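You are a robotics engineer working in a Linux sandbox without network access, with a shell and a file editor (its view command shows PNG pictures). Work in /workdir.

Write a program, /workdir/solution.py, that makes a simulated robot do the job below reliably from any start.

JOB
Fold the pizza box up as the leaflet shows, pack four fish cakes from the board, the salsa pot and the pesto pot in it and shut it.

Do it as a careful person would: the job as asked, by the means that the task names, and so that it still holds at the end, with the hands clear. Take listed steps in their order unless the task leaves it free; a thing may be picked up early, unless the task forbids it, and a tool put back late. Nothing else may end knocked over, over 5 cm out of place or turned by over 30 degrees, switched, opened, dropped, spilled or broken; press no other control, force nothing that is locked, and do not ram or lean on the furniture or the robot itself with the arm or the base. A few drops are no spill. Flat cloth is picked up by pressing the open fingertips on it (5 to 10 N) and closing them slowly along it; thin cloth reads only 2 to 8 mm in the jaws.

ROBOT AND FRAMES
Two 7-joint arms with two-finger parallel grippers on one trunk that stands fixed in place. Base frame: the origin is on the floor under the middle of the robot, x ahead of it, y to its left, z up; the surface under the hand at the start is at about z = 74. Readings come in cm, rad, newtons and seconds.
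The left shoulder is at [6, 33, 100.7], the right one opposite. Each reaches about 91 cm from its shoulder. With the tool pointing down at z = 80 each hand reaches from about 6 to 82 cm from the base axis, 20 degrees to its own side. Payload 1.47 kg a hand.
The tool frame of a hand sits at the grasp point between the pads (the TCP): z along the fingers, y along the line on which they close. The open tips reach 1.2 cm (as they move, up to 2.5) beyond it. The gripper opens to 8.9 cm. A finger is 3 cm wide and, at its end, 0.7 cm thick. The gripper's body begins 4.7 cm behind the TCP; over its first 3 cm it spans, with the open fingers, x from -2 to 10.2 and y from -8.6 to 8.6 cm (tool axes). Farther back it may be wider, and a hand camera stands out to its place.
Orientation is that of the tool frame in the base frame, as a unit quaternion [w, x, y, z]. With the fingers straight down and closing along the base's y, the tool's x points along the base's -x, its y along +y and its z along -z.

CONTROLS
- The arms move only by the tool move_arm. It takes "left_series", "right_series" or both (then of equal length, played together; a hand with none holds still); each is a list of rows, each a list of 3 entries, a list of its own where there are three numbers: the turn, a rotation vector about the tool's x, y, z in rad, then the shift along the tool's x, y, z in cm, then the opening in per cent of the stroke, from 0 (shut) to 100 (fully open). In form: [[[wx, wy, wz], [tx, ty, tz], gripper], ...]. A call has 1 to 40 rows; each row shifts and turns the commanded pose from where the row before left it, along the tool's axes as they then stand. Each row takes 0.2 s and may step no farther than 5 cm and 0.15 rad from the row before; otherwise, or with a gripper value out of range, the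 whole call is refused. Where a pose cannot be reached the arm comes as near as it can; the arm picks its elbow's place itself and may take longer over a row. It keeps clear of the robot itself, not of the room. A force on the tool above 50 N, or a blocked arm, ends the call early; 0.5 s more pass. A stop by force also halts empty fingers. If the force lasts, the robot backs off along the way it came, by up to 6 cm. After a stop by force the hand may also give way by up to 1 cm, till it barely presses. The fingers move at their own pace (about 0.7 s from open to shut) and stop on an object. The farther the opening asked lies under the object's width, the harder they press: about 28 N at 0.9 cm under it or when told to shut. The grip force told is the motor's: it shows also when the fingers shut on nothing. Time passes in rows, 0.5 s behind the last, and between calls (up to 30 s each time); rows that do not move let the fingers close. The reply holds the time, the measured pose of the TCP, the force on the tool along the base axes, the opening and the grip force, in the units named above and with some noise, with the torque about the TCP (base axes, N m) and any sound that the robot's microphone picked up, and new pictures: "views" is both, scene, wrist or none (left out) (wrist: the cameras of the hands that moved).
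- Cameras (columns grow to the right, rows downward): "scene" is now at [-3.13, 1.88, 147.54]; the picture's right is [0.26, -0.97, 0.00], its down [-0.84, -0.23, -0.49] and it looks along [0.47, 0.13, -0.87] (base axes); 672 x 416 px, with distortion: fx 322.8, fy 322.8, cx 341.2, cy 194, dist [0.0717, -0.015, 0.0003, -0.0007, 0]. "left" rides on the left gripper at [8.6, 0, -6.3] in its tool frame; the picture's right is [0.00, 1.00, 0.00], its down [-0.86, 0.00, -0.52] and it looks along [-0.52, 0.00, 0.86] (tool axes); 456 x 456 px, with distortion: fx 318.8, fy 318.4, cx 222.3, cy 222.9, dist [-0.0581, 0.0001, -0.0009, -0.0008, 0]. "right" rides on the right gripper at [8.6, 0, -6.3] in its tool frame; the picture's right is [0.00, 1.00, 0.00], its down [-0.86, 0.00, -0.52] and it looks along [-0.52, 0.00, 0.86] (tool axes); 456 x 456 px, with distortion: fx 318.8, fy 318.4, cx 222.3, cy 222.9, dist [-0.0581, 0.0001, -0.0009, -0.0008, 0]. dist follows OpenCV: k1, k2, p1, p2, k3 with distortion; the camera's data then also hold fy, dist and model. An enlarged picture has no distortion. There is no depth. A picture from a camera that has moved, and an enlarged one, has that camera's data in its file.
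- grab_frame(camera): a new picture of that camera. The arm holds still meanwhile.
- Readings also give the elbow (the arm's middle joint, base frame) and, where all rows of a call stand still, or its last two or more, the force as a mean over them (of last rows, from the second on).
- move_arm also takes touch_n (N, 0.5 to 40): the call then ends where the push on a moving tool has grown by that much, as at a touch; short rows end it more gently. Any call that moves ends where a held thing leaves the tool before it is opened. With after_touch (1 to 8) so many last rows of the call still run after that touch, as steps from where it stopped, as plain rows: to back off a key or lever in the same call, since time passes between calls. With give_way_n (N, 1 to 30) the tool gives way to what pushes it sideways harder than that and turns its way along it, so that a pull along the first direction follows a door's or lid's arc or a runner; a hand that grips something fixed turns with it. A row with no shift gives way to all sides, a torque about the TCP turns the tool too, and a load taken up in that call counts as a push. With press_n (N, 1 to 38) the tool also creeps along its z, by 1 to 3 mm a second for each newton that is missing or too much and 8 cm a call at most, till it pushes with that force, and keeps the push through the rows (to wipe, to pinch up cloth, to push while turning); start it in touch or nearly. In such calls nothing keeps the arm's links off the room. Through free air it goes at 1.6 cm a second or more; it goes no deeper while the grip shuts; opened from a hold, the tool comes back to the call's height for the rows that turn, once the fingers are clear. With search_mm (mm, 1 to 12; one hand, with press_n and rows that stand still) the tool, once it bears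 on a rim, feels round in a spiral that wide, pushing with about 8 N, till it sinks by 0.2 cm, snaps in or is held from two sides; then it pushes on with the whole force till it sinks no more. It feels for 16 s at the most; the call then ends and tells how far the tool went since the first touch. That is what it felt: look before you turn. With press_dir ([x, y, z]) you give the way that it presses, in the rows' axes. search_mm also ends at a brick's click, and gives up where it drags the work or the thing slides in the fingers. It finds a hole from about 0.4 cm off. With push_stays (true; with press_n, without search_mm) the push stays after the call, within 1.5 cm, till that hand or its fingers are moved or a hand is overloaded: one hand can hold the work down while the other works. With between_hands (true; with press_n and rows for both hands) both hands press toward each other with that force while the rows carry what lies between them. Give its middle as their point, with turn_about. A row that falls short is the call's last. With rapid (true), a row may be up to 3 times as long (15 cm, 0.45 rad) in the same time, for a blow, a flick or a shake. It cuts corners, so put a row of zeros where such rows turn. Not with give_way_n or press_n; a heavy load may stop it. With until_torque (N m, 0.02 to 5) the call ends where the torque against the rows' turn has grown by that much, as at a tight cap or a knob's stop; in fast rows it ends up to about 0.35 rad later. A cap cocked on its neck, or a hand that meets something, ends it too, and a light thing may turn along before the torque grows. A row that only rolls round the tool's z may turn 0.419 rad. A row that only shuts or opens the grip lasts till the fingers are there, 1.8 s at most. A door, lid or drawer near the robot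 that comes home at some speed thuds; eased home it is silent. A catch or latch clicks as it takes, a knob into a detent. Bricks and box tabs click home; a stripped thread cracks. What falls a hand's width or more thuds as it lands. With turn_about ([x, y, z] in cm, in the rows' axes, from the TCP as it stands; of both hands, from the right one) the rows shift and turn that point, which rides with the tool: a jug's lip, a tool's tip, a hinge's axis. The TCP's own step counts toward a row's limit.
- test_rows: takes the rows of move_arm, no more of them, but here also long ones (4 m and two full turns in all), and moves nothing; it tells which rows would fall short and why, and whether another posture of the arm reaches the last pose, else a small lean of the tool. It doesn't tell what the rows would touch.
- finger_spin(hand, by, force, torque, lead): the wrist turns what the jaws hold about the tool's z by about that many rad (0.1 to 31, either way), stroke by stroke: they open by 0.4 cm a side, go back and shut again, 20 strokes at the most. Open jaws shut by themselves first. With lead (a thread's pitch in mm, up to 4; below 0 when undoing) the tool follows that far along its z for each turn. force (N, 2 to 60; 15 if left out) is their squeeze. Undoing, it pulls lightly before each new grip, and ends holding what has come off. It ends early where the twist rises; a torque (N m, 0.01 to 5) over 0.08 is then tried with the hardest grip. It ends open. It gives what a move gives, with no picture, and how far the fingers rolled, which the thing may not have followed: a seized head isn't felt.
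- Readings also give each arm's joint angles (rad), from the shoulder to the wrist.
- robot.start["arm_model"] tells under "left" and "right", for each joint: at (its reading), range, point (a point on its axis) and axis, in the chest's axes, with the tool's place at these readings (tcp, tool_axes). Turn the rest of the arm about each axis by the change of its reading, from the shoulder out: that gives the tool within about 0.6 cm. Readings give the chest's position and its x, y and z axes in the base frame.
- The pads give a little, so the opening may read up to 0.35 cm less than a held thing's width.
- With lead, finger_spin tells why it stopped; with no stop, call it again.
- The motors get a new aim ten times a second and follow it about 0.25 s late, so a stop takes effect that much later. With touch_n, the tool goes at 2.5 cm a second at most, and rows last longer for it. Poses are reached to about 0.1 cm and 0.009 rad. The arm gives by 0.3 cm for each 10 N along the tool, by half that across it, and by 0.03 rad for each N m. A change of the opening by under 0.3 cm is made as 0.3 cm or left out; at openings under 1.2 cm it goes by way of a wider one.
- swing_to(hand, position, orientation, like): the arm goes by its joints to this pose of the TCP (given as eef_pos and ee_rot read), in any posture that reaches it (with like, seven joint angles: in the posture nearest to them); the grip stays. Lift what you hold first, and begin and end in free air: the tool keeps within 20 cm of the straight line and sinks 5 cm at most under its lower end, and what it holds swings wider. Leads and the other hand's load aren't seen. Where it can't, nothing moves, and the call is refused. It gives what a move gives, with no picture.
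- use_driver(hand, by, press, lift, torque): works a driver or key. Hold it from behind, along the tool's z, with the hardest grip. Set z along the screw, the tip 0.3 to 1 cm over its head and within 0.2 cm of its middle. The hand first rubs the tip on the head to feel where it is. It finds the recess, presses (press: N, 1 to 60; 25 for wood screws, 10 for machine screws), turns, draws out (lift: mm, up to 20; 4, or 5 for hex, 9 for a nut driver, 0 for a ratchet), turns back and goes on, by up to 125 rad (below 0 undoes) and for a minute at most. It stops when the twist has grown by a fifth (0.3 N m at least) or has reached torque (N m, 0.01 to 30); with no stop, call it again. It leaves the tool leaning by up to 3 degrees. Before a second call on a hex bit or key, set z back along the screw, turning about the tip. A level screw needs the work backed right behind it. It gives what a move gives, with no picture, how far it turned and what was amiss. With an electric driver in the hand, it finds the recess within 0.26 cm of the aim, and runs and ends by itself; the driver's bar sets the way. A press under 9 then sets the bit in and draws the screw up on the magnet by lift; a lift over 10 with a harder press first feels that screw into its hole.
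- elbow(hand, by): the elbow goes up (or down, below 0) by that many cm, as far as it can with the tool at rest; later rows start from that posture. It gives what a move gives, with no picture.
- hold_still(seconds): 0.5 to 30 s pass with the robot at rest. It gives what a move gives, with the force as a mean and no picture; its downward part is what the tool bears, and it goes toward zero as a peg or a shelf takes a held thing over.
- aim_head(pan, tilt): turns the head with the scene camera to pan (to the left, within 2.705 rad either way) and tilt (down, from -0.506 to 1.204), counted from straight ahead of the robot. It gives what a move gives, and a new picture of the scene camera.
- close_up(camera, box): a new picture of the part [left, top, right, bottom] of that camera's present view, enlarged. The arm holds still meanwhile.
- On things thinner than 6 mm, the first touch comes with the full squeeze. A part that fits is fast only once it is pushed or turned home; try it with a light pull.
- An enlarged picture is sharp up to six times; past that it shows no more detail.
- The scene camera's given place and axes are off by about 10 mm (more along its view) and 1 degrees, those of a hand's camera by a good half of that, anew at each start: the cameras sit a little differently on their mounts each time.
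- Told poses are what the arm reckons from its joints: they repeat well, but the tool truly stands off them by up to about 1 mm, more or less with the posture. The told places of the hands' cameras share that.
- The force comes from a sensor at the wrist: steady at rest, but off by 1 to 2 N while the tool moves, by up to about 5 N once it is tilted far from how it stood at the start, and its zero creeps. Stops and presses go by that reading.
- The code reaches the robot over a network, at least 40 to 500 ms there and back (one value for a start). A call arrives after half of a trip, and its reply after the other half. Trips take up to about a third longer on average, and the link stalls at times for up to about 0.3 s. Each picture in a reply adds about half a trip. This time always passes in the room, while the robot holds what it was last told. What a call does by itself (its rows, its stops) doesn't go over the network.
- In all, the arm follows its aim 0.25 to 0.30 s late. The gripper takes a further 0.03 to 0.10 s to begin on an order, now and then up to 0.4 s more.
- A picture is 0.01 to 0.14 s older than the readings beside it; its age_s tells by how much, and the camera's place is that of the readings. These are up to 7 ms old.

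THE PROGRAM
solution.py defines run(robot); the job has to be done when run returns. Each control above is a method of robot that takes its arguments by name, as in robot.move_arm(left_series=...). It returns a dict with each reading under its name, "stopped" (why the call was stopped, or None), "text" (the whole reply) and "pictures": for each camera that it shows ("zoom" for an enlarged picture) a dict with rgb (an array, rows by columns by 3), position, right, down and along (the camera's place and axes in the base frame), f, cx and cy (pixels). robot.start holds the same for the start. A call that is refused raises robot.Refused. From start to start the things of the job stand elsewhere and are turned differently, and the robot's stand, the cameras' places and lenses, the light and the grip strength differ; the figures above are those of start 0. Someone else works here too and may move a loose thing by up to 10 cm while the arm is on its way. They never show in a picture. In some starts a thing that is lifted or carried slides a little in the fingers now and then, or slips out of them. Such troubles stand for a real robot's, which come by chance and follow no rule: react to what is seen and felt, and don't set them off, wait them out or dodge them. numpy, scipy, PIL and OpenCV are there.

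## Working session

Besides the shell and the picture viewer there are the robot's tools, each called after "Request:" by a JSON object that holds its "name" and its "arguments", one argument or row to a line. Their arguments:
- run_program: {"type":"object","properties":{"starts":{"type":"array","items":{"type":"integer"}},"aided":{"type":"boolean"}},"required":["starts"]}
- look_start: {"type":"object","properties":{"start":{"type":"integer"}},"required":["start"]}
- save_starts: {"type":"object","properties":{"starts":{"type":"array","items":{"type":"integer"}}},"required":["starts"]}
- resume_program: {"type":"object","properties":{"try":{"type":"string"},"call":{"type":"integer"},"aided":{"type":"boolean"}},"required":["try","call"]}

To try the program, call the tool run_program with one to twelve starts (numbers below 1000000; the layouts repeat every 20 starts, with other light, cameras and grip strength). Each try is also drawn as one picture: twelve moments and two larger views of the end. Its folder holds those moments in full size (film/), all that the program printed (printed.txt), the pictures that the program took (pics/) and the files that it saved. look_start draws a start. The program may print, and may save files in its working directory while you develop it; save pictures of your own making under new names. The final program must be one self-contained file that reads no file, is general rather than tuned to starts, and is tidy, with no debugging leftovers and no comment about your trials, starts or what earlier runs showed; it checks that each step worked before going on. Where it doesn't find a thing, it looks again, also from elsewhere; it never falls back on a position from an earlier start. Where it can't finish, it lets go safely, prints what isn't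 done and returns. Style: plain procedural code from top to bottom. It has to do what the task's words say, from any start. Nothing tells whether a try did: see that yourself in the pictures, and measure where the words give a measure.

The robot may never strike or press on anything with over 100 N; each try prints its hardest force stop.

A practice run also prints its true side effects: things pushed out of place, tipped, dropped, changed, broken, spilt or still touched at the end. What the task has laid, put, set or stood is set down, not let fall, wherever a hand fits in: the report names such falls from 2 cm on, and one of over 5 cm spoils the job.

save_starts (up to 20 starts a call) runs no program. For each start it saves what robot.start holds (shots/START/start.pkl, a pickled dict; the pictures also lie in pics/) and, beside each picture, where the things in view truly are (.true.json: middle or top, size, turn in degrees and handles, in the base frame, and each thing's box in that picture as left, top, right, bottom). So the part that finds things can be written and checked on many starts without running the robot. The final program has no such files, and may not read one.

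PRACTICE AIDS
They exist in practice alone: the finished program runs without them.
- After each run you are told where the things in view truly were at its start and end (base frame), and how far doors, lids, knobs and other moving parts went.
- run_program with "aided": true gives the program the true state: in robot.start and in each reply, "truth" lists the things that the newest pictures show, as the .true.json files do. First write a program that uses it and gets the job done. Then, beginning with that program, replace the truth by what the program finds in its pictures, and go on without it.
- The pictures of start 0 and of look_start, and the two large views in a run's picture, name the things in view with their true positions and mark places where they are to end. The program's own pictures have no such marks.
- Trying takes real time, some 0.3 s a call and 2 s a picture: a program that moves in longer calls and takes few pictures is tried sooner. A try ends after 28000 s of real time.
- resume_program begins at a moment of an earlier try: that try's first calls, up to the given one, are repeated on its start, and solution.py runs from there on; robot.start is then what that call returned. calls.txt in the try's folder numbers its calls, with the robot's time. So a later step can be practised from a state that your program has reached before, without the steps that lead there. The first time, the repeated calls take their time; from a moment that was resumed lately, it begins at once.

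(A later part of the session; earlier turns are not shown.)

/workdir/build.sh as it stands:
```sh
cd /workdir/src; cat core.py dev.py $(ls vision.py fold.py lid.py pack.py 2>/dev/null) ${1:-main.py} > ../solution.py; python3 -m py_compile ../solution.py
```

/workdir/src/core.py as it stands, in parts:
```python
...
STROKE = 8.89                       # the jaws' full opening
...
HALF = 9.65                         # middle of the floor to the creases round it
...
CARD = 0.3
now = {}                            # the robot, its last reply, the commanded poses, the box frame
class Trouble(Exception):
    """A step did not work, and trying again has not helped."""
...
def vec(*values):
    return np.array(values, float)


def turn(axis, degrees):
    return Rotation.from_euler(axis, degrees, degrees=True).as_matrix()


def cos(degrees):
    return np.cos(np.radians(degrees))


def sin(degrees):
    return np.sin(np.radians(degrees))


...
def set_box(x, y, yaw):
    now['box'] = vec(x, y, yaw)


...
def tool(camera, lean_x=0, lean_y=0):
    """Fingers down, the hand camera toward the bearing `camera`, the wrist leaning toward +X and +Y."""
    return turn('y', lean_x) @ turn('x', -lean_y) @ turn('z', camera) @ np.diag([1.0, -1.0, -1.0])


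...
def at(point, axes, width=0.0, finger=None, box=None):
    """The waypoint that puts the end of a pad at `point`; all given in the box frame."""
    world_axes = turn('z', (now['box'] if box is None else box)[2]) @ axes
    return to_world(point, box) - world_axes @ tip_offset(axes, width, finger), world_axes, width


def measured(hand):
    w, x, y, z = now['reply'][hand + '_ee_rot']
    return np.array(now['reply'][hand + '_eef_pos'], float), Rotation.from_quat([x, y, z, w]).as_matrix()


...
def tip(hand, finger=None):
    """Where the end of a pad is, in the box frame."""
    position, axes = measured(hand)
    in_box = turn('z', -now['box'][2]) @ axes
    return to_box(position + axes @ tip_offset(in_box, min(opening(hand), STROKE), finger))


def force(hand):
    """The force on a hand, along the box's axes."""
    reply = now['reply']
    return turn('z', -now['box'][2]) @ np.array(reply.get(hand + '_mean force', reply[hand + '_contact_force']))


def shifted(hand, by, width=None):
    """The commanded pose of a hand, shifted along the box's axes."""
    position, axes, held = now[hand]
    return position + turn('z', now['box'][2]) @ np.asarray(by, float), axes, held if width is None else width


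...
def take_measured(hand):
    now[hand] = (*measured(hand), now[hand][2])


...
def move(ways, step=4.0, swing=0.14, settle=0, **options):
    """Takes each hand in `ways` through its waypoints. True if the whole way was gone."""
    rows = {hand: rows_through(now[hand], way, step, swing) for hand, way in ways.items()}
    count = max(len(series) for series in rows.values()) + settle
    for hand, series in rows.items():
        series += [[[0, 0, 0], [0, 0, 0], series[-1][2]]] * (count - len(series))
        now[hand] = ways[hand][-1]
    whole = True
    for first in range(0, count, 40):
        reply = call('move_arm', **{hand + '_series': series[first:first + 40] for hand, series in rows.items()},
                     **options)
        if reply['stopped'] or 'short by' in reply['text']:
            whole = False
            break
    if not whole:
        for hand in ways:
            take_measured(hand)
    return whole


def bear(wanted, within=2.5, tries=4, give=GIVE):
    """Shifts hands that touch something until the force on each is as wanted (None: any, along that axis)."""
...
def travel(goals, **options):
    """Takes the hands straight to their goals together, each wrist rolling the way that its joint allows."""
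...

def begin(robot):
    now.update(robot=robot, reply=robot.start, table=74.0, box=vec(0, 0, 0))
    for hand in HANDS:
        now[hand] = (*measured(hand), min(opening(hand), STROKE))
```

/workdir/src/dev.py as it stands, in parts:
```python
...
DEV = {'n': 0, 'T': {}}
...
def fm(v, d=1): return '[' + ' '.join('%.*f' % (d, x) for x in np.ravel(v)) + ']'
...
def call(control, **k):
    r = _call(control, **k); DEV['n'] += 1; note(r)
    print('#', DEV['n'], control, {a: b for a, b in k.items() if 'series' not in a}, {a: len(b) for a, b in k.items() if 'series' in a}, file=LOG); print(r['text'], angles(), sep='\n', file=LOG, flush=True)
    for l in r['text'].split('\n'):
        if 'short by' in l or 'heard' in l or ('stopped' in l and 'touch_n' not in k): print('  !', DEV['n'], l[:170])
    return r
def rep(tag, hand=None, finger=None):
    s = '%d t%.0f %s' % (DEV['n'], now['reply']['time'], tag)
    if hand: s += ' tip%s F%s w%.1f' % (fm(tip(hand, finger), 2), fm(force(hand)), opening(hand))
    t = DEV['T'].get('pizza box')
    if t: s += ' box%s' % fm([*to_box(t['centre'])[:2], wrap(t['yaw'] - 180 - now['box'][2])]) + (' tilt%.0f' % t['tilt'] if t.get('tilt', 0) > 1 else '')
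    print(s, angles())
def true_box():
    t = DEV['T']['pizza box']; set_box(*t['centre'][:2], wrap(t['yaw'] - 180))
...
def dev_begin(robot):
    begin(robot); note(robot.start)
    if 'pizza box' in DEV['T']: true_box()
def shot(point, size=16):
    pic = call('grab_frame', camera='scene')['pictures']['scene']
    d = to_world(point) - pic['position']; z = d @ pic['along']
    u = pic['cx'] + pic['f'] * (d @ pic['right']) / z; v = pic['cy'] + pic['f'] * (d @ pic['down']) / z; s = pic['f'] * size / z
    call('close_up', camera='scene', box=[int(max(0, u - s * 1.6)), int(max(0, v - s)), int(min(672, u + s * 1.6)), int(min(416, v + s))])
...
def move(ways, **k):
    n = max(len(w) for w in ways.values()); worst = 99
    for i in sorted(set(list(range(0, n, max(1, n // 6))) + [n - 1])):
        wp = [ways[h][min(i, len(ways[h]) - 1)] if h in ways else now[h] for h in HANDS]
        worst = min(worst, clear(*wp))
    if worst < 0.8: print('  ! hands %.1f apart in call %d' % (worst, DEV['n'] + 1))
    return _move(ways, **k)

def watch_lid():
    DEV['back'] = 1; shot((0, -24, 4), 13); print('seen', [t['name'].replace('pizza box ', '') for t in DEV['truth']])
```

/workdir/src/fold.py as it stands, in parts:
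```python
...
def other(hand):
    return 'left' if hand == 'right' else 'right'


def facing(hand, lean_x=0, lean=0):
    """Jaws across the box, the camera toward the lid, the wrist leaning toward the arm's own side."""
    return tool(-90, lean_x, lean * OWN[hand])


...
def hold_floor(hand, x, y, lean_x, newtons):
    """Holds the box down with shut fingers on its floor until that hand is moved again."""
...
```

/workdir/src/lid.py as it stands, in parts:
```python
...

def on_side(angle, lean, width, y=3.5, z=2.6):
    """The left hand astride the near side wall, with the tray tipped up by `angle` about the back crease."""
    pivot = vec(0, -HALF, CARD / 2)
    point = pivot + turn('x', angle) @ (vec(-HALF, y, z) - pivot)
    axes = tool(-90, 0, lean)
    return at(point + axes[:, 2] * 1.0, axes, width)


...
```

Request:
{"name": "resume_program", "arguments": {
  "try": "runs/037_start0",
  "call": 259,
  "aided": true
}}

```text
start 0: the program ran to its end; ended at 514 s after 9 calls; force stops 0; side effects: none; picture: runs/038_start0/film.png
truly, at the start (base frame, cm): pizza box middle [36.3, -8.8, 74.1], turned -178.0 degrees; fish cake middle [44.7, 29.6, 76.2], turned 169.0 degrees; pizza box inside top [36.3, -9.0, 74.3], turned -178.0 degrees; fish cake middle [34.0, 35.1, 76.2], turned 19.0 degrees; fish cake middle [36.8, 26.9, 76.2], turned 119.0 degrees; fish cake middle [41.9, 37.8, 76.2], turned 69.0 degrees; salsa pot middle [39.7, 18.4, 76.5], turned -161.0 degrees; pesto pot middle [47.6, 21.1, 76.5], turned -141.0 degrees; pizza box left front ear middle [47.8, 3.9, 74.1], turned to -0.0 degrees (shut 90.0, open 0.0); pizza box left side middle [48.3, -8.4, 74.1], turned to 0.0 degrees (shut 90.0, open 0.0); pizza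 box front wall middle [35.8, 3.2, 74.1], turned to -0.0 degrees (shut 90.0, open 0.0); pizza box wall top middle [35.7, 6.0, 74.1], turned to -0.0 degrees (shut 90.0, open 0.0); pizza box inner wall middle [35.6, 8.7, 74.1], turned to 0.0 degrees (shut 90.0, open 0.0); pizza box left back ear middle [48.8, -20.4, 74.1], turned to 0.0 degrees (shut 90.0, open 0.0); pizza box back wall middle [36.8, -20.9, 74.1], turned to -0.0 degrees (shut 90.0, open 0.0); board middle [40.8, 28.1, 74.6], turned -161.0 degrees
truly, at the end (base frame, cm): pizza box middle [38.2, -4.6, 74.1], turned 178.0 degrees; fish cake middle [44.7, 29.6, 76.2], turned 169.0 degrees; pizza box inside top [38.2, -4.7, 74.3], turned 178.0 degrees; fish cake middle [34.0, 35.1, 76.2], turned 19.0 degrees; fish cake middle [36.8, 26.9, 76.2], turned 119.0 degrees; fish cake middle [41.9, 37.8, 76.2], turned 69.0 degrees; salsa pot middle [39.7, 18.4, 76.5], turned -161.0 degrees; pesto pot middle [47.6, 21.1, 76.5], turned -141.0 degrees; pizza box lid middle [37.9, -14.4, 86.7], turned to 54.1 degrees (shut 90.0, open 0.0); pizza box wall top middle [38.6, 4.8, 79.0], turned to 82.4 degrees (shut 90.0, open 0.0); pizza box lid flap middle [38.0, -10.1, 94.6], turned to 101.0 degrees (shut 90.0, open 0.0); pizza box front wall middle [38.6, 5.1, 76.6], turned to 89.5 degrees (shut 90.0, open 0.0); pizza box inner wall middle [38.6, 4.4, 76.7], turned to 96.7 degrees (shut 90.0, open 0.0); pizza box left lid wing middle [47.2, -12.9, 86.5], turned to 89.5 degrees (shut 90.0, open 0.0); pizza box right lid wing middle [28.7, -12.2, 86.5], turned to 90.0 degrees (shut 90.0, open 0.0); pizza box back wall middle [37.8, -15.7, 76.1], turned to 52.8 degrees (shut 90.0, open 0.0)
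truly, parts that move: pizza box left front ear turns from 90 (shut) to 0 (open) degrees: -0 at the start, -0 to -0 on the way, -0 at the end; pizza box left side turns from 90 (shut) to 0 (open) degrees: 0 at the start, 0 to 88.8 on the way, 88.8 at the end; pizza box front wall turns from 90 (shut) to 0 (open) degrees: -0 at the start, -0 to 90.6 on the way, 89.5 at the end; pizza box wall top turns from 90 (shut) to 0 (open) degrees: -0 at the start, -0 to 82.4 on the way, 82.4 at the end; pizza box inner wall turns from 90 (shut) to 0 (open) degrees: 0 at the start, 0 to 96.7 on the way, 96.7 at the end; pizza box left back ear turns from 90 (shut) to 0 (open) degrees: 0 at the start, 0 to 114.9 on the way, 88 at the end; pizza box back wall turns from 90 (shut) to 0 (open) degrees: -0 at the start, -0 to 91.5 on the way, 52.8 at the end; pizza box lid turns from 90 (shut) to 0 (open) degrees: -0.4 at the start, -0.4 to 89.8 on the way, 54.1 at the end
1 t491 eased tip[-0.01 -6.49 4.07] F[-1.0 -2.9 0.8] w8.2 box[-0.0 0.1 0.0] bw=86 fw=90 iw=97 l=75 lbe=93 lf=101 llw=90 rbe=95 wt=82
2 t492 eased tip[0.01 -7.14 3.71] F[-0.7 -1.4 2.3] w8.1 box[-0.0 0.1 0.0] bw=90 fw=90 iw=97 l=90 lbe=90 lf=101 llw=90 rbe=91 wt=82
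3 t496 off tip[0.05 -9.14 7.71] F[-0.6 -0.7 0.6] w8.3 box[-0.1 0.1 0.0] bw=83 fw=90 iw=97 l=64 lbe=89 lf=101 llw=90 rbe=89 wt=82
6 t498 free box[-0.1 0.1 0.0] bw=53 fw=90 iw=97 l=54 lf=101 llw=90 rlw=90 wt=82
{'name': 'pizza box lid', 'centre': [37.9, -14.4, 86.7], 'moves': 'turns', 'axis': [-1.0, 0.04, 0.0], 'pivot': [37.8, -17.1, 78.0], 'now': 54.1, 'shut_open': [90.0, 0.0]}
{'name': 'pizza box lid flap', 'centre': [38.0, -10.1, 94.6], 'handles': [[38.1, -9.0, 94.0]], 'moves': 'turns', 'axis': [-1.0, 0.04, 0.0], 'pivot': [38.0, -11.8, 95.5], 'now': 101.0, 'shut_open': [90.0, 0.0]}
{'name': 'pizza box left lid wing', 'centre': [47.2, -12.9, 86.5], 'handles': [[47.2, -11.3, 87.2]], 'moves': 'turns', 'axis': [0.01, 0.29, 0.96], 'pivot': [47.1, -14.8, 86.8], 'now': 89.5, 'shut_open': [90.0, 0.0]}
{'name': 'pizza box right lid wing', 'centre': [28.7, -12.2, 86.5], 'handles': [[28.8, -10.6, 87.2]], 'moves': 'turns', 'axis': [-0.01, -0.29, -0.96], 'pivot': [28.7, -14.1, 86.8], 'now': 90.0, 'shut_open': [90.0, 0.0]}
9 t514 later box[-0.1 0.1 0.0] bw=53 fw=90 iw=97 l=54 lf=101 llw=90 rlw=90 wt=82
```

```bash
cd /workdir
cat > src/x5.py <<'EOF'
def run(robot):
    dev_begin(robot)
    now['left']=(*now['left'][:2],0); set_box(38.3,-4.7,-2)
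    now['right']=(*now['right'][:2],8.0)
    move({'right':[shifted('right',(0,-0.6,-0.3))]},step=0.3,settle=2); rep('eased','right')
    move({'right':[shifted('right',(0,-0.6,-0.3))]},step=0.3,settle=2); rep('eased','right')
    def top(y,z): return at((0,y,z),tool(0,0,35),0)
    move({'left':[top(12,4),top(12,8),top(7.3,8),top(7.3,5.6)]},settle=1)
    for z in (5.1,4.8,4.5,4.2):
        move({'left':[top(7.3,z)]},settle=2); rep('press','left')
    call('hold_still',seconds=8)
    move({'right':[shifted('right',(0,-0.3,2)),shifted('right',(0,-2,4))]},step=0.5,settle=3); rep('right off','left')
    shot((0,-2,6),13)
    for z in (5.0,5.4,6,7,9):
        move({'left':[top(7.3,z)]},step=0.3,settle=3); rep('lift','left')
EOF
sh build.sh x5.py
```

```text
(no output)
```

Request:
{"name": "resume_program", "arguments": {
  "try": "runs/037_start0",
  "call": 259,
  "aided": true
}}

```text
start 0: the program ran to its end; ended at 522 s after 16 calls; force stops 0; side effects: cake box lid is still touched; picture: runs/039_start0/film.png
truly, at the start (base frame, cm): pizza box middle [36.3, -8.8, 74.1], turned -178.0 degrees; fish cake middle [44.7, 29.6, 76.2], turned 169.0 degrees; pizza box inside top [36.3, -9.0, 74.3], turned -178.0 degrees; fish cake middle [34.0, 35.1, 76.2], turned 19.0 degrees; fish cake middle [36.8, 26.9, 76.2], turned 119.0 degrees; fish cake middle [41.9, 37.8, 76.2], turned 69.0 degrees; salsa pot middle [39.7, 18.4, 76.5], turned -161.0 degrees; pesto pot middle [47.6, 21.1, 76.5], turned -141.0 degrees; pizza box left front ear middle [47.8, 3.9, 74.1], turned to -0.0 degrees (shut 90.0, open 0.0); pizza box left side middle [48.3, -8.4, 74.1], turned to 0.0 degrees (shut 90.0, open 0.0); pizza box front wall middle [35.8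, 3.2, 74.1], turned to -0.0 degrees (shut 90.0, open 0.0); pizza box wall top middle [35.7, 6.0, 74.1], turned to -0.0 degrees (shut 90.0, open 0.0); pizza box inner wall middle [35.6, 8.7, 74.1], turned to 0.0 degrees (shut 90.0, open 0.0); pizza box left back ear middle [48.8, -20.4, 74.1], turned to 0.0 degrees (shut 90.0, open 0.0); pizza box back wall middle [36.8, -20.9, 74.1], turned to -0.0 degrees (shut 90.0, open 0.0); board middle [40.8, 28.1, 74.6], turned -161.0 degrees
truly, at the end (base frame, cm): pizza box middle [38.3, -4.3, 74.1], turned 178.0 degrees; fish cake middle [44.7, 29.6, 76.2], turned 169.0 degrees; pizza box inside top [38.3, -4.4, 74.3], turned 178.0 degrees; fish cake middle [34.0, 35.1, 76.2], turned 19.0 degrees; fish cake middle [36.8, 26.9, 76.2], turned 119.0 degrees; fish cake middle [41.9, 37.8, 76.2], turned 69.0 degrees; salsa pot middle [39.7, 18.4, 76.5], turned -161.0 degrees; pesto pot middle [47.6, 21.1, 76.5], turned -141.0 degrees; pizza box lid flap middle [38.6, 3.7, 80.8], turned to 101.2 degrees (shut 90.0, open 0.0); pizza box wall top middle [38.6, 5.1, 79.0], turned to 82.4 degrees (shut 90.0, open 0.0); pizza box back wall middle [38.0, -14.1, 76.6], turned to 86.3 degrees (shut 90.0, open 0.0); pizza box inner wall middle [38.6, 4.7, 76.7], turned to 96.7 degrees (shut 90.0, open 0.0); pizza box front wall middle [38.7, 5.4, 76.6], turned to 89.5 degrees (shut 90.0, open 0.0); pizza box lid middle [38.3, -5.3, 80.8], turned to 81.8 degrees (shut 90.0, open 0.0); pizza box right back ear middle [31.1, -13.4, 76.5], turned to 89.4 degrees (shut 90.0, open 0.0); pizza box left back ear middle [45.0, -13.9, 76.6], turned to 89.3 degrees (shut 90.0, open 0.0)
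truly, parts that move: pizza box left front ear turns from 90 (shut) to 0 (open) degrees: -0 at the start, -0 to 90.8 on the way, 89.6 at the end; pizza box left side turns from 90 (shut) to 0 (open) degrees: 0 at the start, 0 to 0 on the way, 0 at the end; pizza box front wall turns from 90 (shut) to 0 (open) degrees: -0 at the start, -0 to 90.5 on the way, 89.5 at the end; pizza box wall top turns from 90 (shut) to 0 (open) degrees: -0 at the start, -0 to 82.4 on the way, 82.4 at the end; pizza box inner wall turns from 90 (shut) to 0 (open) degrees: 0 at the start, 0 to 96.7 on the way, 96.7 at the end; pizza box left back ear turns from 90 (shut) to 0 (open) degrees: 0 at the start, 0 to 101.6 on the way, 89.3 at the end; pizza box back wall turns from 90 (shut) to 0 (open) degrees: -0 at the start, -0 to 90.9 on the way, 86.3 at the end; pizza box lid flap turns from 90 (shut) to 0 (open) degrees: 101.2 at the start, 101 to 102.3 on the way, 101.2 at the end
1 t491 eased tip[-0.01 -6.49 4.07] F[-1.0 -2.9 0.8] w8.2 box[-0.0 0.1 0.0] bw=86 fw=90 iw=97 l=75 lbe=93 lf=101 lfe=90 llw=90 rbe=95 rlw=90 wt=82
2 t492 eased tip[0.01 -7.14 3.71] F[-0.7 -1.4 2.3] w8.1 box[-0.0 0.1 0.0] bw=90 fw=90 iw=97 l=90 lbe=90 lf=101 lfe=90 llw=90 rbe=91 rlw=90 wt=82
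4 t496 press tip[-0.08 6.92 5.15] F[-0.1 0.1 0.2] w0.0 box[-0.0 0.5 0.0] bw=90 fw=90 iw=97 l=92 lbe=90 lf=101 lfe=90 llw=90 rbe=91 rlw=90 wt=82
5 t497 press tip[-0.08 6.90 4.84] F[-0.1 0.2 0.2] w0.0 box[-0.0 0.5 0.0] bw=90 fw=90 iw=97 l=92 lbe=90 lf=101 lfe=90 llw=90 rbe=91 rlw=90 wt=82
6 t498 press tip[-0.08 6.91 4.68] F[-0.8 0.9 2.6] w0.0 box[-0.0 0.5 0.0] bw=90 fw=90 iw=97 l=92 lbe=90 lf=101 lfe=90 llw=90 rbe=91 rlw=90 wt=82
7 t499 press tip[-0.08 6.90 4.61] F[-4.2 1.9 9.3] w0.0 box[-0.0 0.5 0.0] bw=90 fw=90 iw=97 l=92 lbe=90 lf=101 lfe=90 llw=90 rbe=91 rlw=90 wt=82
9 t512 right off tip[0.01 6.88 4.61] F[-2.3 1.7 8.0] w0.0 box[-0.0 0.5 0.0] bw=90 fw=90 iw=97 l=92 lbe=90 lf=102 lfe=90 llw=90 rbe=91 rlw=90 wt=82
12 t514 lift tip[-0.02 6.90 5.06] F[0.1 0.2 0.6] w0.0 box[-0.0 0.5 0.0] bw=90 fw=90 iw=97 l=91 lbe=90 lf=101 lfe=90 rbe=91 rlw=90 wt=82
13 t516 lift tip[-0.01 6.90 5.41] F[0.1 0.3 0.6] w0.0 box[-0.0 0.5 0.0] bw=90 fw=90 iw=97 l=90 lbe=90 lf=101 lfe=90 rbe=91 rlw=90 wt=82
14 t517 lift tip[-0.03 6.89 6.04] F[0.1 0.4 0.4] w0.0 box[-0.0 0.4 0.0] bw=89 fw=90 iw=97 l=88 lbe=90 lf=101 lfe=90 rbe=91 rlw=90 wt=82
15 t520 lift tip[-0.05 6.96 7.03] F[0.0 0.1 0.1] w0.0 box[-0.0 0.4 0.0] bw=88 fw=90 iw=97 l=87 lbe=89 lf=101 lfe=90 rbe=91 rlw=90 wt=82
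16 t522 lift tip[-0.07 6.93 8.96] F[-0.1 0.2 0.3] w0.0 box[-0.0 0.4 0.0] bw=86 fw=90 iw=97 l=82 lbe=89 lf=101 lfe=90 rbe=89 rlw=90 wt=82
```

```bash
cd /workdir
ls runs/035_start0 runs/034_start0; for r in 031 034 035; do echo == $r; sed -n '/^def run/,$p' runs/${r}_start0/solution.py; done; cat runs/034_start0/printed.txt | cut -c1-150
```

```text
runs/034_start0:
calls.txt
film
film.png
log.txt
pics
printed.txt
solution.py

runs/035_start0:
calls.txt
film
film.png
log.txt
pics
printed.txt
solution.py
== 031
def run(robot):
    dev_begin(robot)
    now['left']=(*now['left'][:2],0); now['right']=(*now['right'][:2],0)
    grip_front()
    move({'right': [shifted('right', (0, 0, 9))]})
    slide_box(vec(37,-6,0))
    rep('slid','left'); true_box()
    fold_ear('right', 1, -1, 2.2, 3)
    fold_ear('right', -1, -1, 2.2, 3, 12)
    true_box()
    hand='right'; out=vec(0,-1,0); L=27.15
    def pose(y, z, tilt, width):
        return at((0, -y, z), tool(0, 0, -tilt), width, out)
    edge=HALF+L
    travel({hand: pose(edge+1.2, 9, 3, STROKE)})
    move({hand: [pose(edge + y, z, 3, STROKE) for y, z in ((1, 4), (1, 0.6), (1, 0.2), (1, -0.1), (0.4, -0.1), (-0.1, -0.1), (-0.5, -0.1))]}, settle=2)
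    rep('seat', hand, out)
    bear({hand: (None, -7, 2)}, within=1.5, give=(0,0.1,0.035))
    rep('edge', hand, out)
    for i in range(8):
        move({hand: [shifted(hand,(0,0.02*i,0.15+0.1*i))]}, settle=2); rep('lift',hand,out)
== 034
def run(robot):
    dev_begin(robot)
    now['left']=(*now['left'][:2],0); now['right']=(*now['right'][:2],5)
    move({'left':[shifted('left',(0,0,0),4)]*3}); move({'left':[shifted('left',(0,0,8),4)]})
    travel({'right':at((3.5,-26,9),facing('right',12,18))})
    hold_floor('right',3.5,-26,12,25)
    watch_lid()
    fold_panel('left',vec(-1,0,0),9.22,vec(0,-23,0),3.98,162,12)
    move({'right':[shifted('right',(0,0,9))]}); watch_lid()
    travel({'right':at((14,-26,9),facing('right')),'left':at((-3.5,-23,9),facing('left',-12,18))})
    true_box()
    hold_floor('left',-3.5,-23,-12,25)
    fold_panel('right',vec(1,0,0),9.22,vec(0,-26,0),3.98,162,12)
    move({'right':[shifted('right',(0,-12,3))]}); watch_lid(); true_box()
    fold_panel('right',vec(0,-1,0),32.8,vec(0,0,0),4.0,172,12)
    move({'left':[shifted('left',(0,0,9)),shifted('left',(0,25,12))]}); watch_lid(); rep('end')
== 035
def run(robot):
    dev_begin(robot)
    now['left']=(*now['left'][:2],0)
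    axes=facing('left',-8,30)
    def wing(angle,width,back=0):
        pivot=vec(0,-HALF,.15); R=turn('x',-angle); a=R@tool(90,0,-58)
        return at(pivot+R@(vec(9.1,-17.3,2.1)-pivot)-a[:,2]*back,a,width)
    travel({'left':at((-4,0,9),axes),'right':wing(0,3,9)})
    move({'left':[at((-4,0,1.6),axes)]}); move({'left':[at((-4,0,0.7),axes)]},step=0.5,settle=2)
    bear({'left':(0,0,20)}); rep('held','left')
    DEV['back']=1
    move({'right':[wing(0,3),wing(0,.6)]}); move({'right':[(*now['right'][:2],0)]},settle=2); rep('grip','right')
    for a in (15,30,45,60,75,85,92):
        move({'right':[wing(a,0)]},step=1,settle=2); rep('up%d'%a,'right')
    call('hold_still',seconds=5)
    for a in (75,60,50):
        move({'right':[wing(a,0)]},step=1,settle=2); rep('up%d'%a,'right')
    move({'right':[shifted('right',(0,0,0),3)]*3}); move({'right':[shifted('right',(6,0,8),3)]},settle=3); rep('free')
    move({'right':[shifted('right',(3,-5,15),3)]},settle=3)
    shot((0,-15,8),18); rep('free')
seen ['pizza box', 'fish cake', 'inside', 'fish cake', 'fish cake', 'fish cake', 'salsa pot', 'pesto pot', 'lid', 'wall top', 'left lid wing', 'lid fl
10 t249 seat tip[-13.29 -23.16 0.06] F[-8.3 3.6 6.6] w8.9 box[0.0 0.0 0.0] lbe=88 rbe=91
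13 t253 edge tip[-13.11 -23.19 0.06] F[-11.1 1.2 2.9] w8.9 box[0.3 0.0 -1.0] lbe=88 rbe=91
14 t257 90 tip[-8.98 -23.02 2.73] F[-0.0 0.5 -0.0] w3.0 box[0.8 0.0 -1.0] lbe=88 rbe=91
16 t260 seat tip[-12.88 -23.19 0.06] F[-4.6 1.4 5.0] w8.9 box[0.8 0.0 -1.0] lbe=88 rbe=91
19 t265 edge tip[-12.85 -23.20 0.05] F[-12.4 1.2 3.2] w8.9 box[0.8 0.0 -1.0] lbe=88 rbe=91
20 t268 90 tip[-8.73 -23.04 2.79] F[-0.1 0.4 0.0] w3.0 box[1.2 0.0 -2.0] lbe=88 rbe=91 rlw=3
22 t272 seat tip[-12.74 -23.19 0.06] F[-6.4 2.0 5.7] w8.9 box[1.2 0.0 -2.0] lbe=88 rbe=91 rlw=3
24 t275 edge tip[-12.71 -23.19 0.07] F[-11.7 2.7 4.2] w8.9 box[1.2 0.0 -2.0] lbe=88 rbe=91 rlw=3
25 t278 90 tip[-9.50 -23.33 3.70] F[-9.8 6.6 14.6] w3.1 box[1.8 -0.1 -2.0] lbe=88 rbe=91 rlw=74
27 t286 over tip[-5.87 -23.37 1.46] F[-1.3 -2.1 5.0] w2.5 box[1.8 -0.1 -2.0] lbe=88 rbe=91 rlw=154
28 t289 free tip[-11.77 -23.02 8.89] F[-0.4 0.4 0.1] w7.0 box[1.8 0.0 -2.0] lbe=88 rbe=91 rlw=90
seen ['pizza box', 'inside', 'fish cake', 'right lid wing', 'lid', 'left lid wing', 'lid flap', 'right back ear', 'back wall', 'left back ear', 'right
40 t305 seat tip[13.15 -26.08 0.05] F[7.6 -2.0 -0.3] w8.9 box[0.0 0.0 0.0] lbe=88 rbe=91 rlw=90
41 t307 edge tip[12.95 -26.15 0.06] F[10.5 -2.5 0.0] w8.9 box[-0.1 -0.0 0.0] lbe=88 rbe=91 rlw=90
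42 t311 90 tip[9.00 -26.03 2.85] F[-0.5 -0.6 -0.2] w3.0 box[-0.1 -0.0 0.0] lbe=88 rbe=91 rlw=90
44 t315 seat tip[12.86 -26.05 0.03] F[8.2 -0.8 0.6] w8.9 box[-0.1 -0.0 0.0] lbe=88 rbe=91 rlw=90
45 t316 edge tip[12.79 -26.10 0.11] F[12.0 -1.7 0.2] w8.9 box[-0.1 -0.0 -1.0] lbe=88 llw=3 rbe=91 rlw=90
46 t320 90 tip[8.77 -26.07 2.87] F[-0.2 -0.9 -0.2] w3.0 box[-0.1 -0.0 -1.0] lbe=88 llw=7 rbe=91 rlw=90
48 t324 seat tip[12.68 -26.00 0.08] F[7.4 -0.2 0.3] w8.9 box[-0.1 -0.0 -1.0] lbe=88 llw=8 rbe=91 rlw=90
49 t325 edge tip[12.66 -26.01 0.19] F[12.0 -0.8 0.5] w8.9 box[-0.1 -0.0 -1.0] lbe=88 llw=10 rbe=91 rlw=90
50 t329 90 tip[9.11 -26.01 3.06] F[5.4 -1.0 2.2] w3.1 box[-0.1 -0.1 -1.0] lbe=88 llw=85 rbe=91 rlw=90
52 t337 over tip[5.90 -25.96 1.20] F[0.5 0.0 4.4] w2.5 box[-0.1 -0.1 -1.0] lbe=88 llw=161 rbe=91 rlw=90
53 t339 free tip[11.67 -25.97 8.92] F[-0.7 -0.5 -0.3] w7.0 box[-0.1 -0.1 -1.0] lbe=88 llw=94 rbe=91 rlw=90
seen ['pizza box', 'inside', 'lid', 'right lid wing', 'back wall', 'left lid wing', 'right back ear', 'lid flap', 'right side', 'left side', 'inner wa
  ! hands 0.1 apart in call 58
58 t347 seat tip[0.05 -36.62 0.05] F[-1.1 -13.0 4.8] w8.9 box[0.1 0.1 0.0] llw=94 rbe=91 rlw=90
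  ! hands 0.1 apart in call 59
59 t348 edge tip[0.05 -36.61 0.05] F[0.6 -12.0 2.1] w8.9 box[0.1 0.1 0.0] llw=94 rbe=91 rlw=90
  ! hands 0.1 apart in call 60
60 t352 90 tip[0.01 -32.67 2.87] F[-0.4 -0.7 0.2] w3.0 box[0.1 0.1 0.0] lf=7 llw=94 rbe=91 rlw=90
  ! hands 0.1 apart in call 62
62 t356 seat tip[0.11 -36.50 0.04] F[-0.4 -14.6 4.0] w8.9 box[0.1 0.2 0.0] lf=7 llw=94 rbe=91 rlw=90
  ! hands 0.1 apart in call 63
  ! hands 0.1 apart in call 64
64 t358 edge tip[0.10 -36.48 0.04] F[0.9 -14.1 1.5] w8.9 box[0.1 0.2 0.0] lf=7 llw=94 rbe=91 rlw=90
  ! hands 0.1 apart in call 65
65 t362 90 tip[0.05 -32.66 2.86] F[0.6 -5.1 0.8] w3.1 box[0.1 0.2 0.0] lf=91 llw=94 rbe=91 rlw=90
  ! hands -0.2 apart in call 66
67 t370 over tip[0.07 -29.53 0.73] F[-1.0 -6.3 4.5] w2.5 box[0.1 0.2 0.0] lf=172 llw=94 rbe=91 rlw=90
  ! hands 0.8 apart in call 68
68 t372 free tip[-0.07 -35.44 8.92] F[-0.5 -0.2 -0.1] w7.0 box[0.1 0.2 0.0] lf=102 llw=94 rbe=91 rlw=90
  ! hands 0.3 apart in call 69
seen ['pizza box', 'fish cake', 'inside', 'fish cake', 'fish cake', 'salsa pot', 'lid flap', 'wall top', 'right side', 'right front ear', 'inner wall'
71 t375 end box[0.1 0.6 0.0] lf=102 llw=94 rbe=91 rlw=90
```

```bash
cd /workdir; python3 - <<'EOF'
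s=open('src/lid.py').read()
i=s.index('def on_side'); s=s[:i]
s+='''def tipped(point, angle):
    """A point of the tray when that is tipped up by `angle` about the back crease."""
    pivot = vec(0, -HALF, CARD / 2)
    return pivot + turn('x', angle) @ (np.asarray(point, float) - pivot)


def fold_back():
    """With the lid held flat, tips the tray up until the back wall stands square to its floor."""
    def pose(angle, outward):
        return at(tipped((0, face + outward, 3.0), angle), tool(0, 0, np.interp(angle, (0, 90), (42, 15))))

    face = HALF + 0.6
    travel({'left': at((0, face + 3, 10), tool(0, 0, 42))})
    move({'left': [pose(0, 2.5), pose(0, 0.5)]})
    move({'left': [pose(0, -0.3)]}, step=0.5, settle=2)
    bear({'left': (None, 8, None)}, within=2)
    rep('front', 'left')
    face = tip('left')[1]
    for angles in ((3, 8, 15), (22, 30, 38, 45), (52, 60, 68, 75), (80, 85, 90)):
        move({'left': [pose(a, -0.35) for a in angles]}, step=1.5, settle=2)
        rep('tip %d' % angles[-1], 'left')
    call('hold_still', seconds=5)
    for angles in ((82, 75, 68, 60), (52, 45, 38)):
        move({'left': [pose(a, -0.3) for a in angles]}, step=1.5, settle=2)
        rep('tip %d' % angles[-1], 'left')
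    move({'left': [pose(38, 0.4), pose(38, 4)]}, step=0.7, settle=2)
    rep('free', 'left')


def fold_panel(hand, out, hinge, along, wide, over, newtons=14):
    """Lifts a flat panel by its edge, folds it to `over` degrees and lets the crease set. The other hand holds."""
    def pose(reach, z, tilt, width=STROKE):
        axes = facing(hand, out[0] * tilt) if out[0] else tool(0, 0, out[1] * tilt)
        return at(out * reach + along + vec(0, 0, z), axes, width, out)

    def arc(angle, radius, tilt, width, inward=0.0):
        return pose(hinge + radius * cos(angle) + 0.15 * sin(angle) - inward * cos(angle),
                    (radius - inward) * sin(angle) - 0.15 * min(cos(angle), 0), tilt, width)

    def seat(tilt, push):
        edge = hinge + wide
        move({hand: [pose(edge + x, z, tilt) for x, z in ((1, 2), (1, 0.6), (1, 0.2), (0.8, -0.1), (0.3, -0.1), (-0.1, -0.15), (-0.06 * push, -0.2))]}, settle=2)
        rep('seat', hand, out)
        bear({hand: [push * out[0] if out[0] else None, push * out[1] if out[1] else None, 2], other(hand): (None, None, 32)}, within=3)
        rep('edge', hand, out); print('       holder', fm(force(other(hand))))
        return tip(hand, out) @ out - wide

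    travel({hand: pose(hinge + wide + 1.2, 9, 3)})
    for attempt in range(5):
        hinge = seat(3, newtons + attempt)
        give = (turn('z', -now['box'][2]) @ (measured(hand)[0] - now[hand][0])) @ out
        move({hand: [arc(a, wide, 3, STROKE, give) for a in (2, 5, 9, 13, 18, 23, 28)]}, settle=2)
        rep('crack', hand, out)
        lifted = force(hand) @ out > 5
        move({hand: [pose(hinge + wide + 1, 2.2, 3)]})
        if lifted:
            break
    else:
        raise Trouble('a panel would not come up')
    rep('rest')
    move({hand: [pose(hinge + wide + x, z, 18) for x, z in ((1, 1), (1, 0.25), (0.3, 0.2), (-0.2, 0.2), (-0.45, 0.25))]}, settle=2)
    rep('under', hand, out)
    way = [arc(a, wide * r, t, w) for a, r, t, w in ((9, 0.87, 18, STROKE), (16, 0.85, 18, STROKE), (25, 0.82, 18, STROKE), (36, 0.79, 18, 8), (48, 0.76, 16, 7), (60, 0.74, 14, 6), (75, 0.72, 12, 4.5), (90, 0.72, 12, 3))]
    move({hand: way}, settle=2)
    rep('90', hand, out)
    move({hand: [arc(a, wide * 0.76, 12, 2.5, 0.1) for a in np.linspace(90, over, 7)[1:]]}, settle=2)
    call('hold_still', seconds=5)
    rep('over', hand, out)
    back = [arc(a, wide * 0.78, 12, w) for a, w in ((145, 2.5), (130, 3), (110, 4), (90, 5), (60, 7), (40, 8)) if a < over]
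    move({hand: back + [pose(hinge + wide + 1, 4, 3, 8), pose(hinge + wide + 1, 9, 3, 8)]})
    rep('free', hand, out)
'''
open('src/lid.py','w').write(s)
EOF
cat > src/x5.py <<'EOF'
def run(robot):
    dev_begin(robot); DEV['back']=1
    now['left']=(*now['left'][:2],0); now['right']=(*now['right'][:2],5)
    travel({'right':at((3.5,-25,9),facing('right',12,18))})
    hold_floor('right',3.5,-25,12,30)
    move({'left':[shifted('left',(0,0,0),4)]*3}); move({'left':[shifted('left',(0,0,8),4)]})
    true_box(); watch_lid()
    fold_back()
    watch_lid()
    DEV['T']={}
    fold_panel('left',vec(-1,0,0),9.22,vec(0,-24.5,0),3.98,165)
    watch_lid()
EOF
sh build.sh x5.py
```

```text
(no output)
```

Request:
{"name": "resume_program", "arguments": {
  "try": "runs/031_start0",
  "call": 117,
  "aided": true
}}

```text
start 0: the program ran to its end; ended at 307 s after 45 calls; force stops 3, the hardest at 84 N; side effects: cake box back is still touched; cake box front is still touched; cake box inner is still touched; cake box left back ear is still touched; picture: runs/040_start0/film.png
truly, at the start (base frame, cm): pizza box middle [36.3, -8.8, 74.1], turned -178.0 degrees; fish cake middle [44.7, 29.6, 76.2], turned 169.0 degrees; pizza box inside top [36.3, -9.0, 74.3], turned -178.0 degrees; fish cake middle [34.0, 35.1, 76.2], turned 19.0 degrees; fish cake middle [36.8, 26.9, 76.2], turned 119.0 degrees; fish cake middle [41.9, 37.8, 76.2], turned 69.0 degrees; salsa pot middle [39.7, 18.4, 76.5], turned -161.0 degrees; pesto pot middle [47.6, 21.1, 76.5], turned -141.0 degrees; pizza box left front ear middle [47.8, 3.9, 74.1], turned to -0.0 degrees (shut 90.0, open 0.0); pizza box left side middle [48.3, -8.4, 74.1], turned to 0.0 degrees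 (shut 90.0, open 0.0); pizza box front wall middle [35.8, 3.2, 74.1], turned to -0.0 degrees (shut 90.0, open 0.0); pizza box wall top middle [35.7, 6.0, 74.1], turned to -0.0 degrees (shut 90.0, open 0.0); pizza box inner wall middle [35.6, 8.7, 74.1], turned to 0.0 degrees (shut 90.0, open 0.0); pizza box left back ear middle [48.8, -20.4, 74.1], turned to 0.0 degrees (shut 90.0, open 0.0); pizza box back wall middle [36.8, -20.9, 74.1], turned to -0.0 degrees (shut 90.0, open 0.0); board middle [40.8, 28.1, 74.6], turned -161.0 degrees
truly, at the end (base frame, cm): pizza box middle [38.9, -23.6, 82.5], turned 170.0 degrees; fish cake middle [36.8, 26.9, 76.2], turned 119.0 degrees; salsa pot middle [39.7, 18.4, 76.5], turned -161.0 degrees; pesto pot middle [47.6, 21.1, 76.5], turned -141.0 degrees; pizza box wall top middle [39.0, -23.1, 92.9], turned to 91.2 degrees (shut 90.0, open 0.0); pizza box inner wall middle [39.3, -21.2, 91.4], turned to 87.9 degrees (shut 90.0, open 0.0); pizza box front wall middle [39.3, -20.9, 92.0], turned to 90.5 degrees (shut 90.0, open 0.0); pizza box left back ear middle [44.9, -31.0, 76.6], turned to 113.4 degrees (shut 90.0, open 0.0); pizza box back wall middle [37.7, -30.8, 74.1], turned to 59.7 degrees (shut 90.0, open 0.0); pizza box left front ear middle [45.9, -22.2, 91.8], turned to 90.0 degrees (shut 90.0, open 0.0); pizza box right back ear middle [30.9, -29.1, 75.6], turned to 89.8 degrees (shut 90.0, open 0.0); pizza box left side middle [48.1, -27.3, 83.7], turned to 89.5 degrees (shut 90.0, open 0.0); pizza box lid middle [35.7, -42.2, 74.2], turned to -0.0 degrees (shut 90.0, open 0.0); pizza box left lid wing middle [46.6, -44.3, 74.2], turned to 0.1 degrees (shut 90.0, open 0.0); pizza box right side middle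 [29.0, -24.1, 83.7], turned to 90.1 degrees (shut 90.0, open 0.0); pizza box right lid wing middle [24.8, -40.7, 74.2], turned to 0.1 degrees (shut 90.0, open 0.0)
truly, parts that move: pizza box left front ear turns from 90 (shut) to 0 (open) degrees: -0 at the start, -0 to 90.9 on the way, 90 at the end; pizza box left side turns from 90 (shut) to 0 (open) degrees: 0 at the start, 0 to 89.5 on the way, 89.5 at the end; pizza box front wall turns from 90 (shut) to 0 (open) degrees: -0 at the start, -0 to 90.6 on the way, 90.5 at the end; pizza box wall top turns from 90 (shut) to 0 (open) degrees: -0 at the start, -0 to 91.8 on the way, 91.2 at the end; pizza box inner wall turns from 90 (shut) to 0 (open) degrees: 0 at the start, 0 to 98 on the way, 87.9 at the end; pizza box left back ear turns from 90 (shut) to 0 (open) degrees: 0 at the start, 0 to 117.5 on the way, 113.4 at the end; pizza box back wall turns from 90 (shut) to 0 (open) degrees: -0 at the start, -0 to 64 on the way, 59.7 at the end; pizza box right front ear turns from 90 (shut) to 0 (open) degrees: 89.6 at the start, 89.6 to 90.9 on the way, 90 at the end
each, approached as far as the arm can: row 1 (row 1: the arm would meet the other arm; short by 2.9 cm and 0.105 rad)
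  ! hands -2.8 apart in call 32
  ! 32 left hand out of reach, approached as far as the arm can: row 1 (row 1: the arm would meet the other arm; short by 3.4 cm and 0.122 rad)
32 t288 seat tip[-2.45 -19.28 17.48] F[-0.2 4.6 12.1] w8.7 box[1.6 -17.9 -8.0] tilt60 bw=60 lbe=114 rbe=90
36 t294 edge tip[-0.46 -19.31 17.67] F[-3.0 2.7 4.8] w8.8 box[1.6 -17.9 -8.0] tilt60 bw=60 lbe=114 rbe=90
       holder [-9.6 3.2 31.4]
  ! hands -3.6 apart in call 37
  ! 37 left hand out of reach, approached as far as the arm can: row 1 (row 1: the arm would meet the other arm; short by 1.8 cm and 0.052 rad)
37 t295 crack tip[-0.33 -20.20 17.63] F[-7.5 8.9 26.0] w8.8 box[1.6 -18.4 -8.0] tilt64 bw=64 lbe=118
  ! hands -2.8 apart in call 38
  ! 38 left hand out of reach, approached as far as the arm can: row 1 (row 1: the arm would meet the other arm; short by 3.3 cm and 0.105 rad)
38 t296 rest box[1.6 -18.4 -8.0] tilt64 bw=64 lbe=118
  ! hands -2.6 apart in call 39
  ! 39 left hand out of reach, approached as far as the arm can: row 1 (row 1: the arm would meet the other arm; short by 3.3 cm and 0.122 rad)
39 t296 under tip[-0.28 -20.21 17.59] F[-6.9 8.5 25.7] w8.8 box[1.6 -18.4 -8.0] tilt64 bw=64 lbe=118
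  ! hands -2.5 apart in call 40
  ! 40 left hand out of reach, approached as far as the arm can: row 1 (row 1: the arm would meet the other arm; short by 3.4 cm and 0.122 rad)
40 t297 90 tip[-0.27 -20.21 17.59] F[-6.8 8.7 25.7] w8.8 box[1.6 -18.4 -8.0] tilt64 bw=64 lbe=118
  ! hands -3.2 apart in call 41
  ! 41 left hand out of reach, approached as far as the arm can: row 1 (row 1: the arm would meet the other arm; short by 3.7 cm and 0.14 rad)
  ! 41 stopped in row 2 (left hand): the held thing left the tool; the commanded pose is now the measured one
42 t306 over tip[2.02 -19.26 14.98] F[2.3 0.9 2.2] w4.9 box[1.9 -17.5 -9.0] tilt59 bw=59 lbe=113 rbe=90
  ! hands -2.9 apart in call 43
  ! 43 left hand out of reach, approached as far as the arm can: row 1 (row 1: the arm would meet the other arm; short by 3.4 cm and 0.122 rad)
43 t307 free tip[1.99 -19.45 15.03] F[0.4 2.2 6.5] w4.9 box[1.9 -17.6 -10.0] tilt60 bw=60 lbe=113 rbe=90
seen ['pizza box', 'fish cake', 'salsa pot', 'pesto pot', 'wall top', 'inner wall', 'front wall', 'left back ear', 'back wall', 'left front ear', 'right front ear', 'right back ear', 'left side', 'lid', 'left lid wing', 'right side']
```

```bash
cd /workdir; head -28 runs/040_start0/printed.txt | cut -c1-190
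```

```text
seen ['pizza box', 'fish cake', 'inside', 'fish cake', 'fish cake', 'fish cake', 'salsa pot', 'pesto pot', 'lid', 'left lid wing', 'wall top', 'inner wall', 'front wall', 'lid flap', 'right 
13 t252 front tip[-0.00 10.18 2.94] F[-1.1 7.7 1.5] w0.0 box[0.0 0.0 0.0] 
14 t254 tip 15 tip[-0.01 8.73 7.89] F[-0.9 6.2 1.2] w0.0 box[0.0 -0.3 0.0] tilt14 l=4
15 t256 tip 45 tip[-0.02 2.20 15.95] F[-1.4 3.5 2.6] w0.0 box[0.0 -2.9 0.0] tilt45 
16 t259 tip 75 tip[-0.03 -7.43 19.76] F[0.3 1.7 2.7] w0.0 box[0.0 -7.3 0.0] tilt76 
17 t261 tip 90 tip[-0.03 -12.67 19.70] F[-0.9 1.2 3.8] w0.0 box[0.0 -9.8 0.0] tilt91 
19 t270 tip 60 tip[-0.01 -2.39 18.44] F[0.3 1.3 1.8] w0.0 box[0.0 -4.9 0.0] tilt60 
20 t272 tip 38 tip[0.01 4.04 14.42] F[0.0 2.6 2.1] w0.0 box[0.0 -2.1 0.0] tilt38 
21 t274 free tip[-0.03 7.29 16.98] F[-0.3 0.3 -0.1] w0.0 box[0.0 -1.9 0.0] tilt36 
seen ['pizza box', 'fish cake', 'inside', 'fish cake', 'fish cake', 'fish cake', 'salsa pot', 'pesto pot', 'lid', 'front wall', 'wall top', 'inner wall', 'left lid wing', 'right front ear', 
  ! 24 stopped in row 10 (left hand): the force on the tool passed its limit at 55 N (the readings are from after the stop); the commanded pose is now the measured one
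  ! hands -0.8 apart in call 25
  ! 25 stopped in row 3 (left hand): the force on the tool passed its limit at 50 N (the readings are from after the stop); the commanded pose is now the measured one
25 t279 seat tip[-6.15 -16.35 17.15] F[-0.1 2.2 3.7] w8.6 box[0.5 -15.5 -5.0] tilt54 bw=54 lbe=93
29 t285 edge tip[-3.86 -16.21 17.07] F[-1.4 1.5 1.7] w9.0 box[1.0 -16.0 -5.0] tilt48 bw=48 lbe=101 rbe=90
       holder [-10.7 2.5 31.7]
  ! hands -2.9 apart in call 30
  ! 30 stopped in row 3 (left hand): the force on the tool passed its limit at 84 N (the readings are from after the stop); the commanded pose is now the measured one
30 t286 crack tip[-2.69 -19.29 17.69] F[-2.4 4.1 5.8] w8.8 box[1.6 -17.7 -8.0] tilt59 bw=59 lbe=113 rbe=90
  ! hands -2.7 apart in call 31
  ! 31 left hand out of reach, approached as far as the arm can: row 1 (row 1: the arm would meet the other arm; short by 2.9 cm and 0.105 rad)
  ! hands -2.8 apart in call 32
  ! 32 left hand out of reach, approached as far as the arm can: row 1 (row 1: the arm would meet the other arm; short by 3.4 cm and 0.122 rad)
32 t288 seat tip[-2.45 -19.28 17.48] F[-0.2 4.6 12.1] w8.7 box[1.6 -17.9 -8.0] tilt60 bw=60 lbe=114 rbe=90
36 t294 edge tip[-0.46 -19.31 17.67] F[-3.0 2.7 4.8] w8.8 box[1.6 -17.9 -8.0] tilt60 bw=60 lbe=114 rbe=90
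       holder [-9.6 3.2 31.4]
  ! hands -3.6 apart in call 37
  ! 37 left hand out of reach, approached as far as the arm can: row 1 (row 1: the arm would meet the other arm; short by 1.8 cm and 0.052 rad)
```

```bash
cd /workdir; python3 - <<'EOF'
s=open('src/core.py').read()
s=s.replace('''    """Takes each hand in `ways` through its waypoints. True if the whole way was gone."""''','''    """Takes each hand in `ways` through its waypoints. False if a touch that was asked for ended the way."""''')
s=s.replace('''    whole = True
    for first in range(0, count, 40):''','''    for first in range(0, count, 40):''')
s=s.replace('''        if reply['stopped'] or 'short by' in reply['text']:
            whole = False
            break
    if not whole:
        for hand in ways:
            take_measured(hand)
    return whole
''','''        if reply['stopped'] or 'short by' in reply['text']:
            for hand in ways:
                take_measured(hand)
            if reply['stopped'] and 'touch_n' in options:
                return False
            raise Trouble(reply['stopped'] or 'a pose is out of reach')
    return True
''')
s=s.replace('''def begin(robot):''','''def hop(goals, height):
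    """Takes the hands up until their fingertips are `height` over the table, across, and down to their goals."""
    def raised(waypoint):
        position, axes, width = waypoint
        return np.append(position[:2], max(position[2], now['table'] + height + 2)), axes, width

    if any(raised(now[hand])[0][2] > now[hand][0][2] + 0.5 for hand in goals):
        move({hand: [raised(now[hand])] for hand in goals}, step=4.9)
    travel({hand: raised(goal) for hand, goal in goals.items()})
    if any(raised(goal)[0][2] > goal[0][2] for goal in goals.values()):
        move({hand: [goal] for hand, goal in goals.items()}, step=4.9)


def begin(robot):''')
open('src/core.py','w').write(s)
s=open('src/lid.py').read()
s=s.replace("    travel({hand: pose(hinge + wide + 1.2, 9, 3)})\n    for attempt in range(5):\n        hinge = seat","    hop({hand: pose(hinge + wide + 1.2, 9, 3)}, clear)\n    for attempt in range(5):\n        hinge = seat").replace("wide, over, newtons=14):","wide, over, clear=9, newtons=14):")
open('src/lid.py','w').write(s)
EOF
cat > src/x5.py <<'EOF'
def run(robot):
    dev_begin(robot); DEV['back']=1
    set_box(38.1,-6.0,-1)
    now['left']=(*now['left'][:2],0); now['right']=(*now['right'][:2],0)
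    watch_lid()
    for t in DEV['truth']:
        if t['name'].endswith('box lid'): print(t); p=t['pivot']; a=np.degrees(np.arctan2(-t['axis'][1],-t['axis'][0]))
    c=vec(*p)+turn('z',a)@vec(0,14.45,0); set_box(c[0],c[1],a); print(now['box'])
    bear({'right':(0,0,30)})
    fold_panel('left',vec(-1,0,0),9.22,vec(0,-24.5,0),3.98,165,20)
    watch_lid()
    hop({'left':at((-4,-22,9),facing('left',-14,18))},9)
    hold_floor('left',-4,-22,-14,30)
    move({'right':[shifted('right',(0,0,9))]})
    fold_panel('right',vec(1,0,0),9.22,vec(0,-24,0),3.98,165)
    watch_lid()
    fold_panel('right',vec(0,-1,0),32.8,vec(0,0,0),4.0,100)
    watch_lid()
EOF
sh build.sh x5.py; sed -n 136,142p runs/040_start0/calls.txt
```

```text
136 269.6 s move_arm
137 271.9 s move_arm
138 274.4 s move_arm
139 274.6 s grab_frame
140 274.8 s close_up
141 277.4 s move_arm
142 278.7 s move_arm
```

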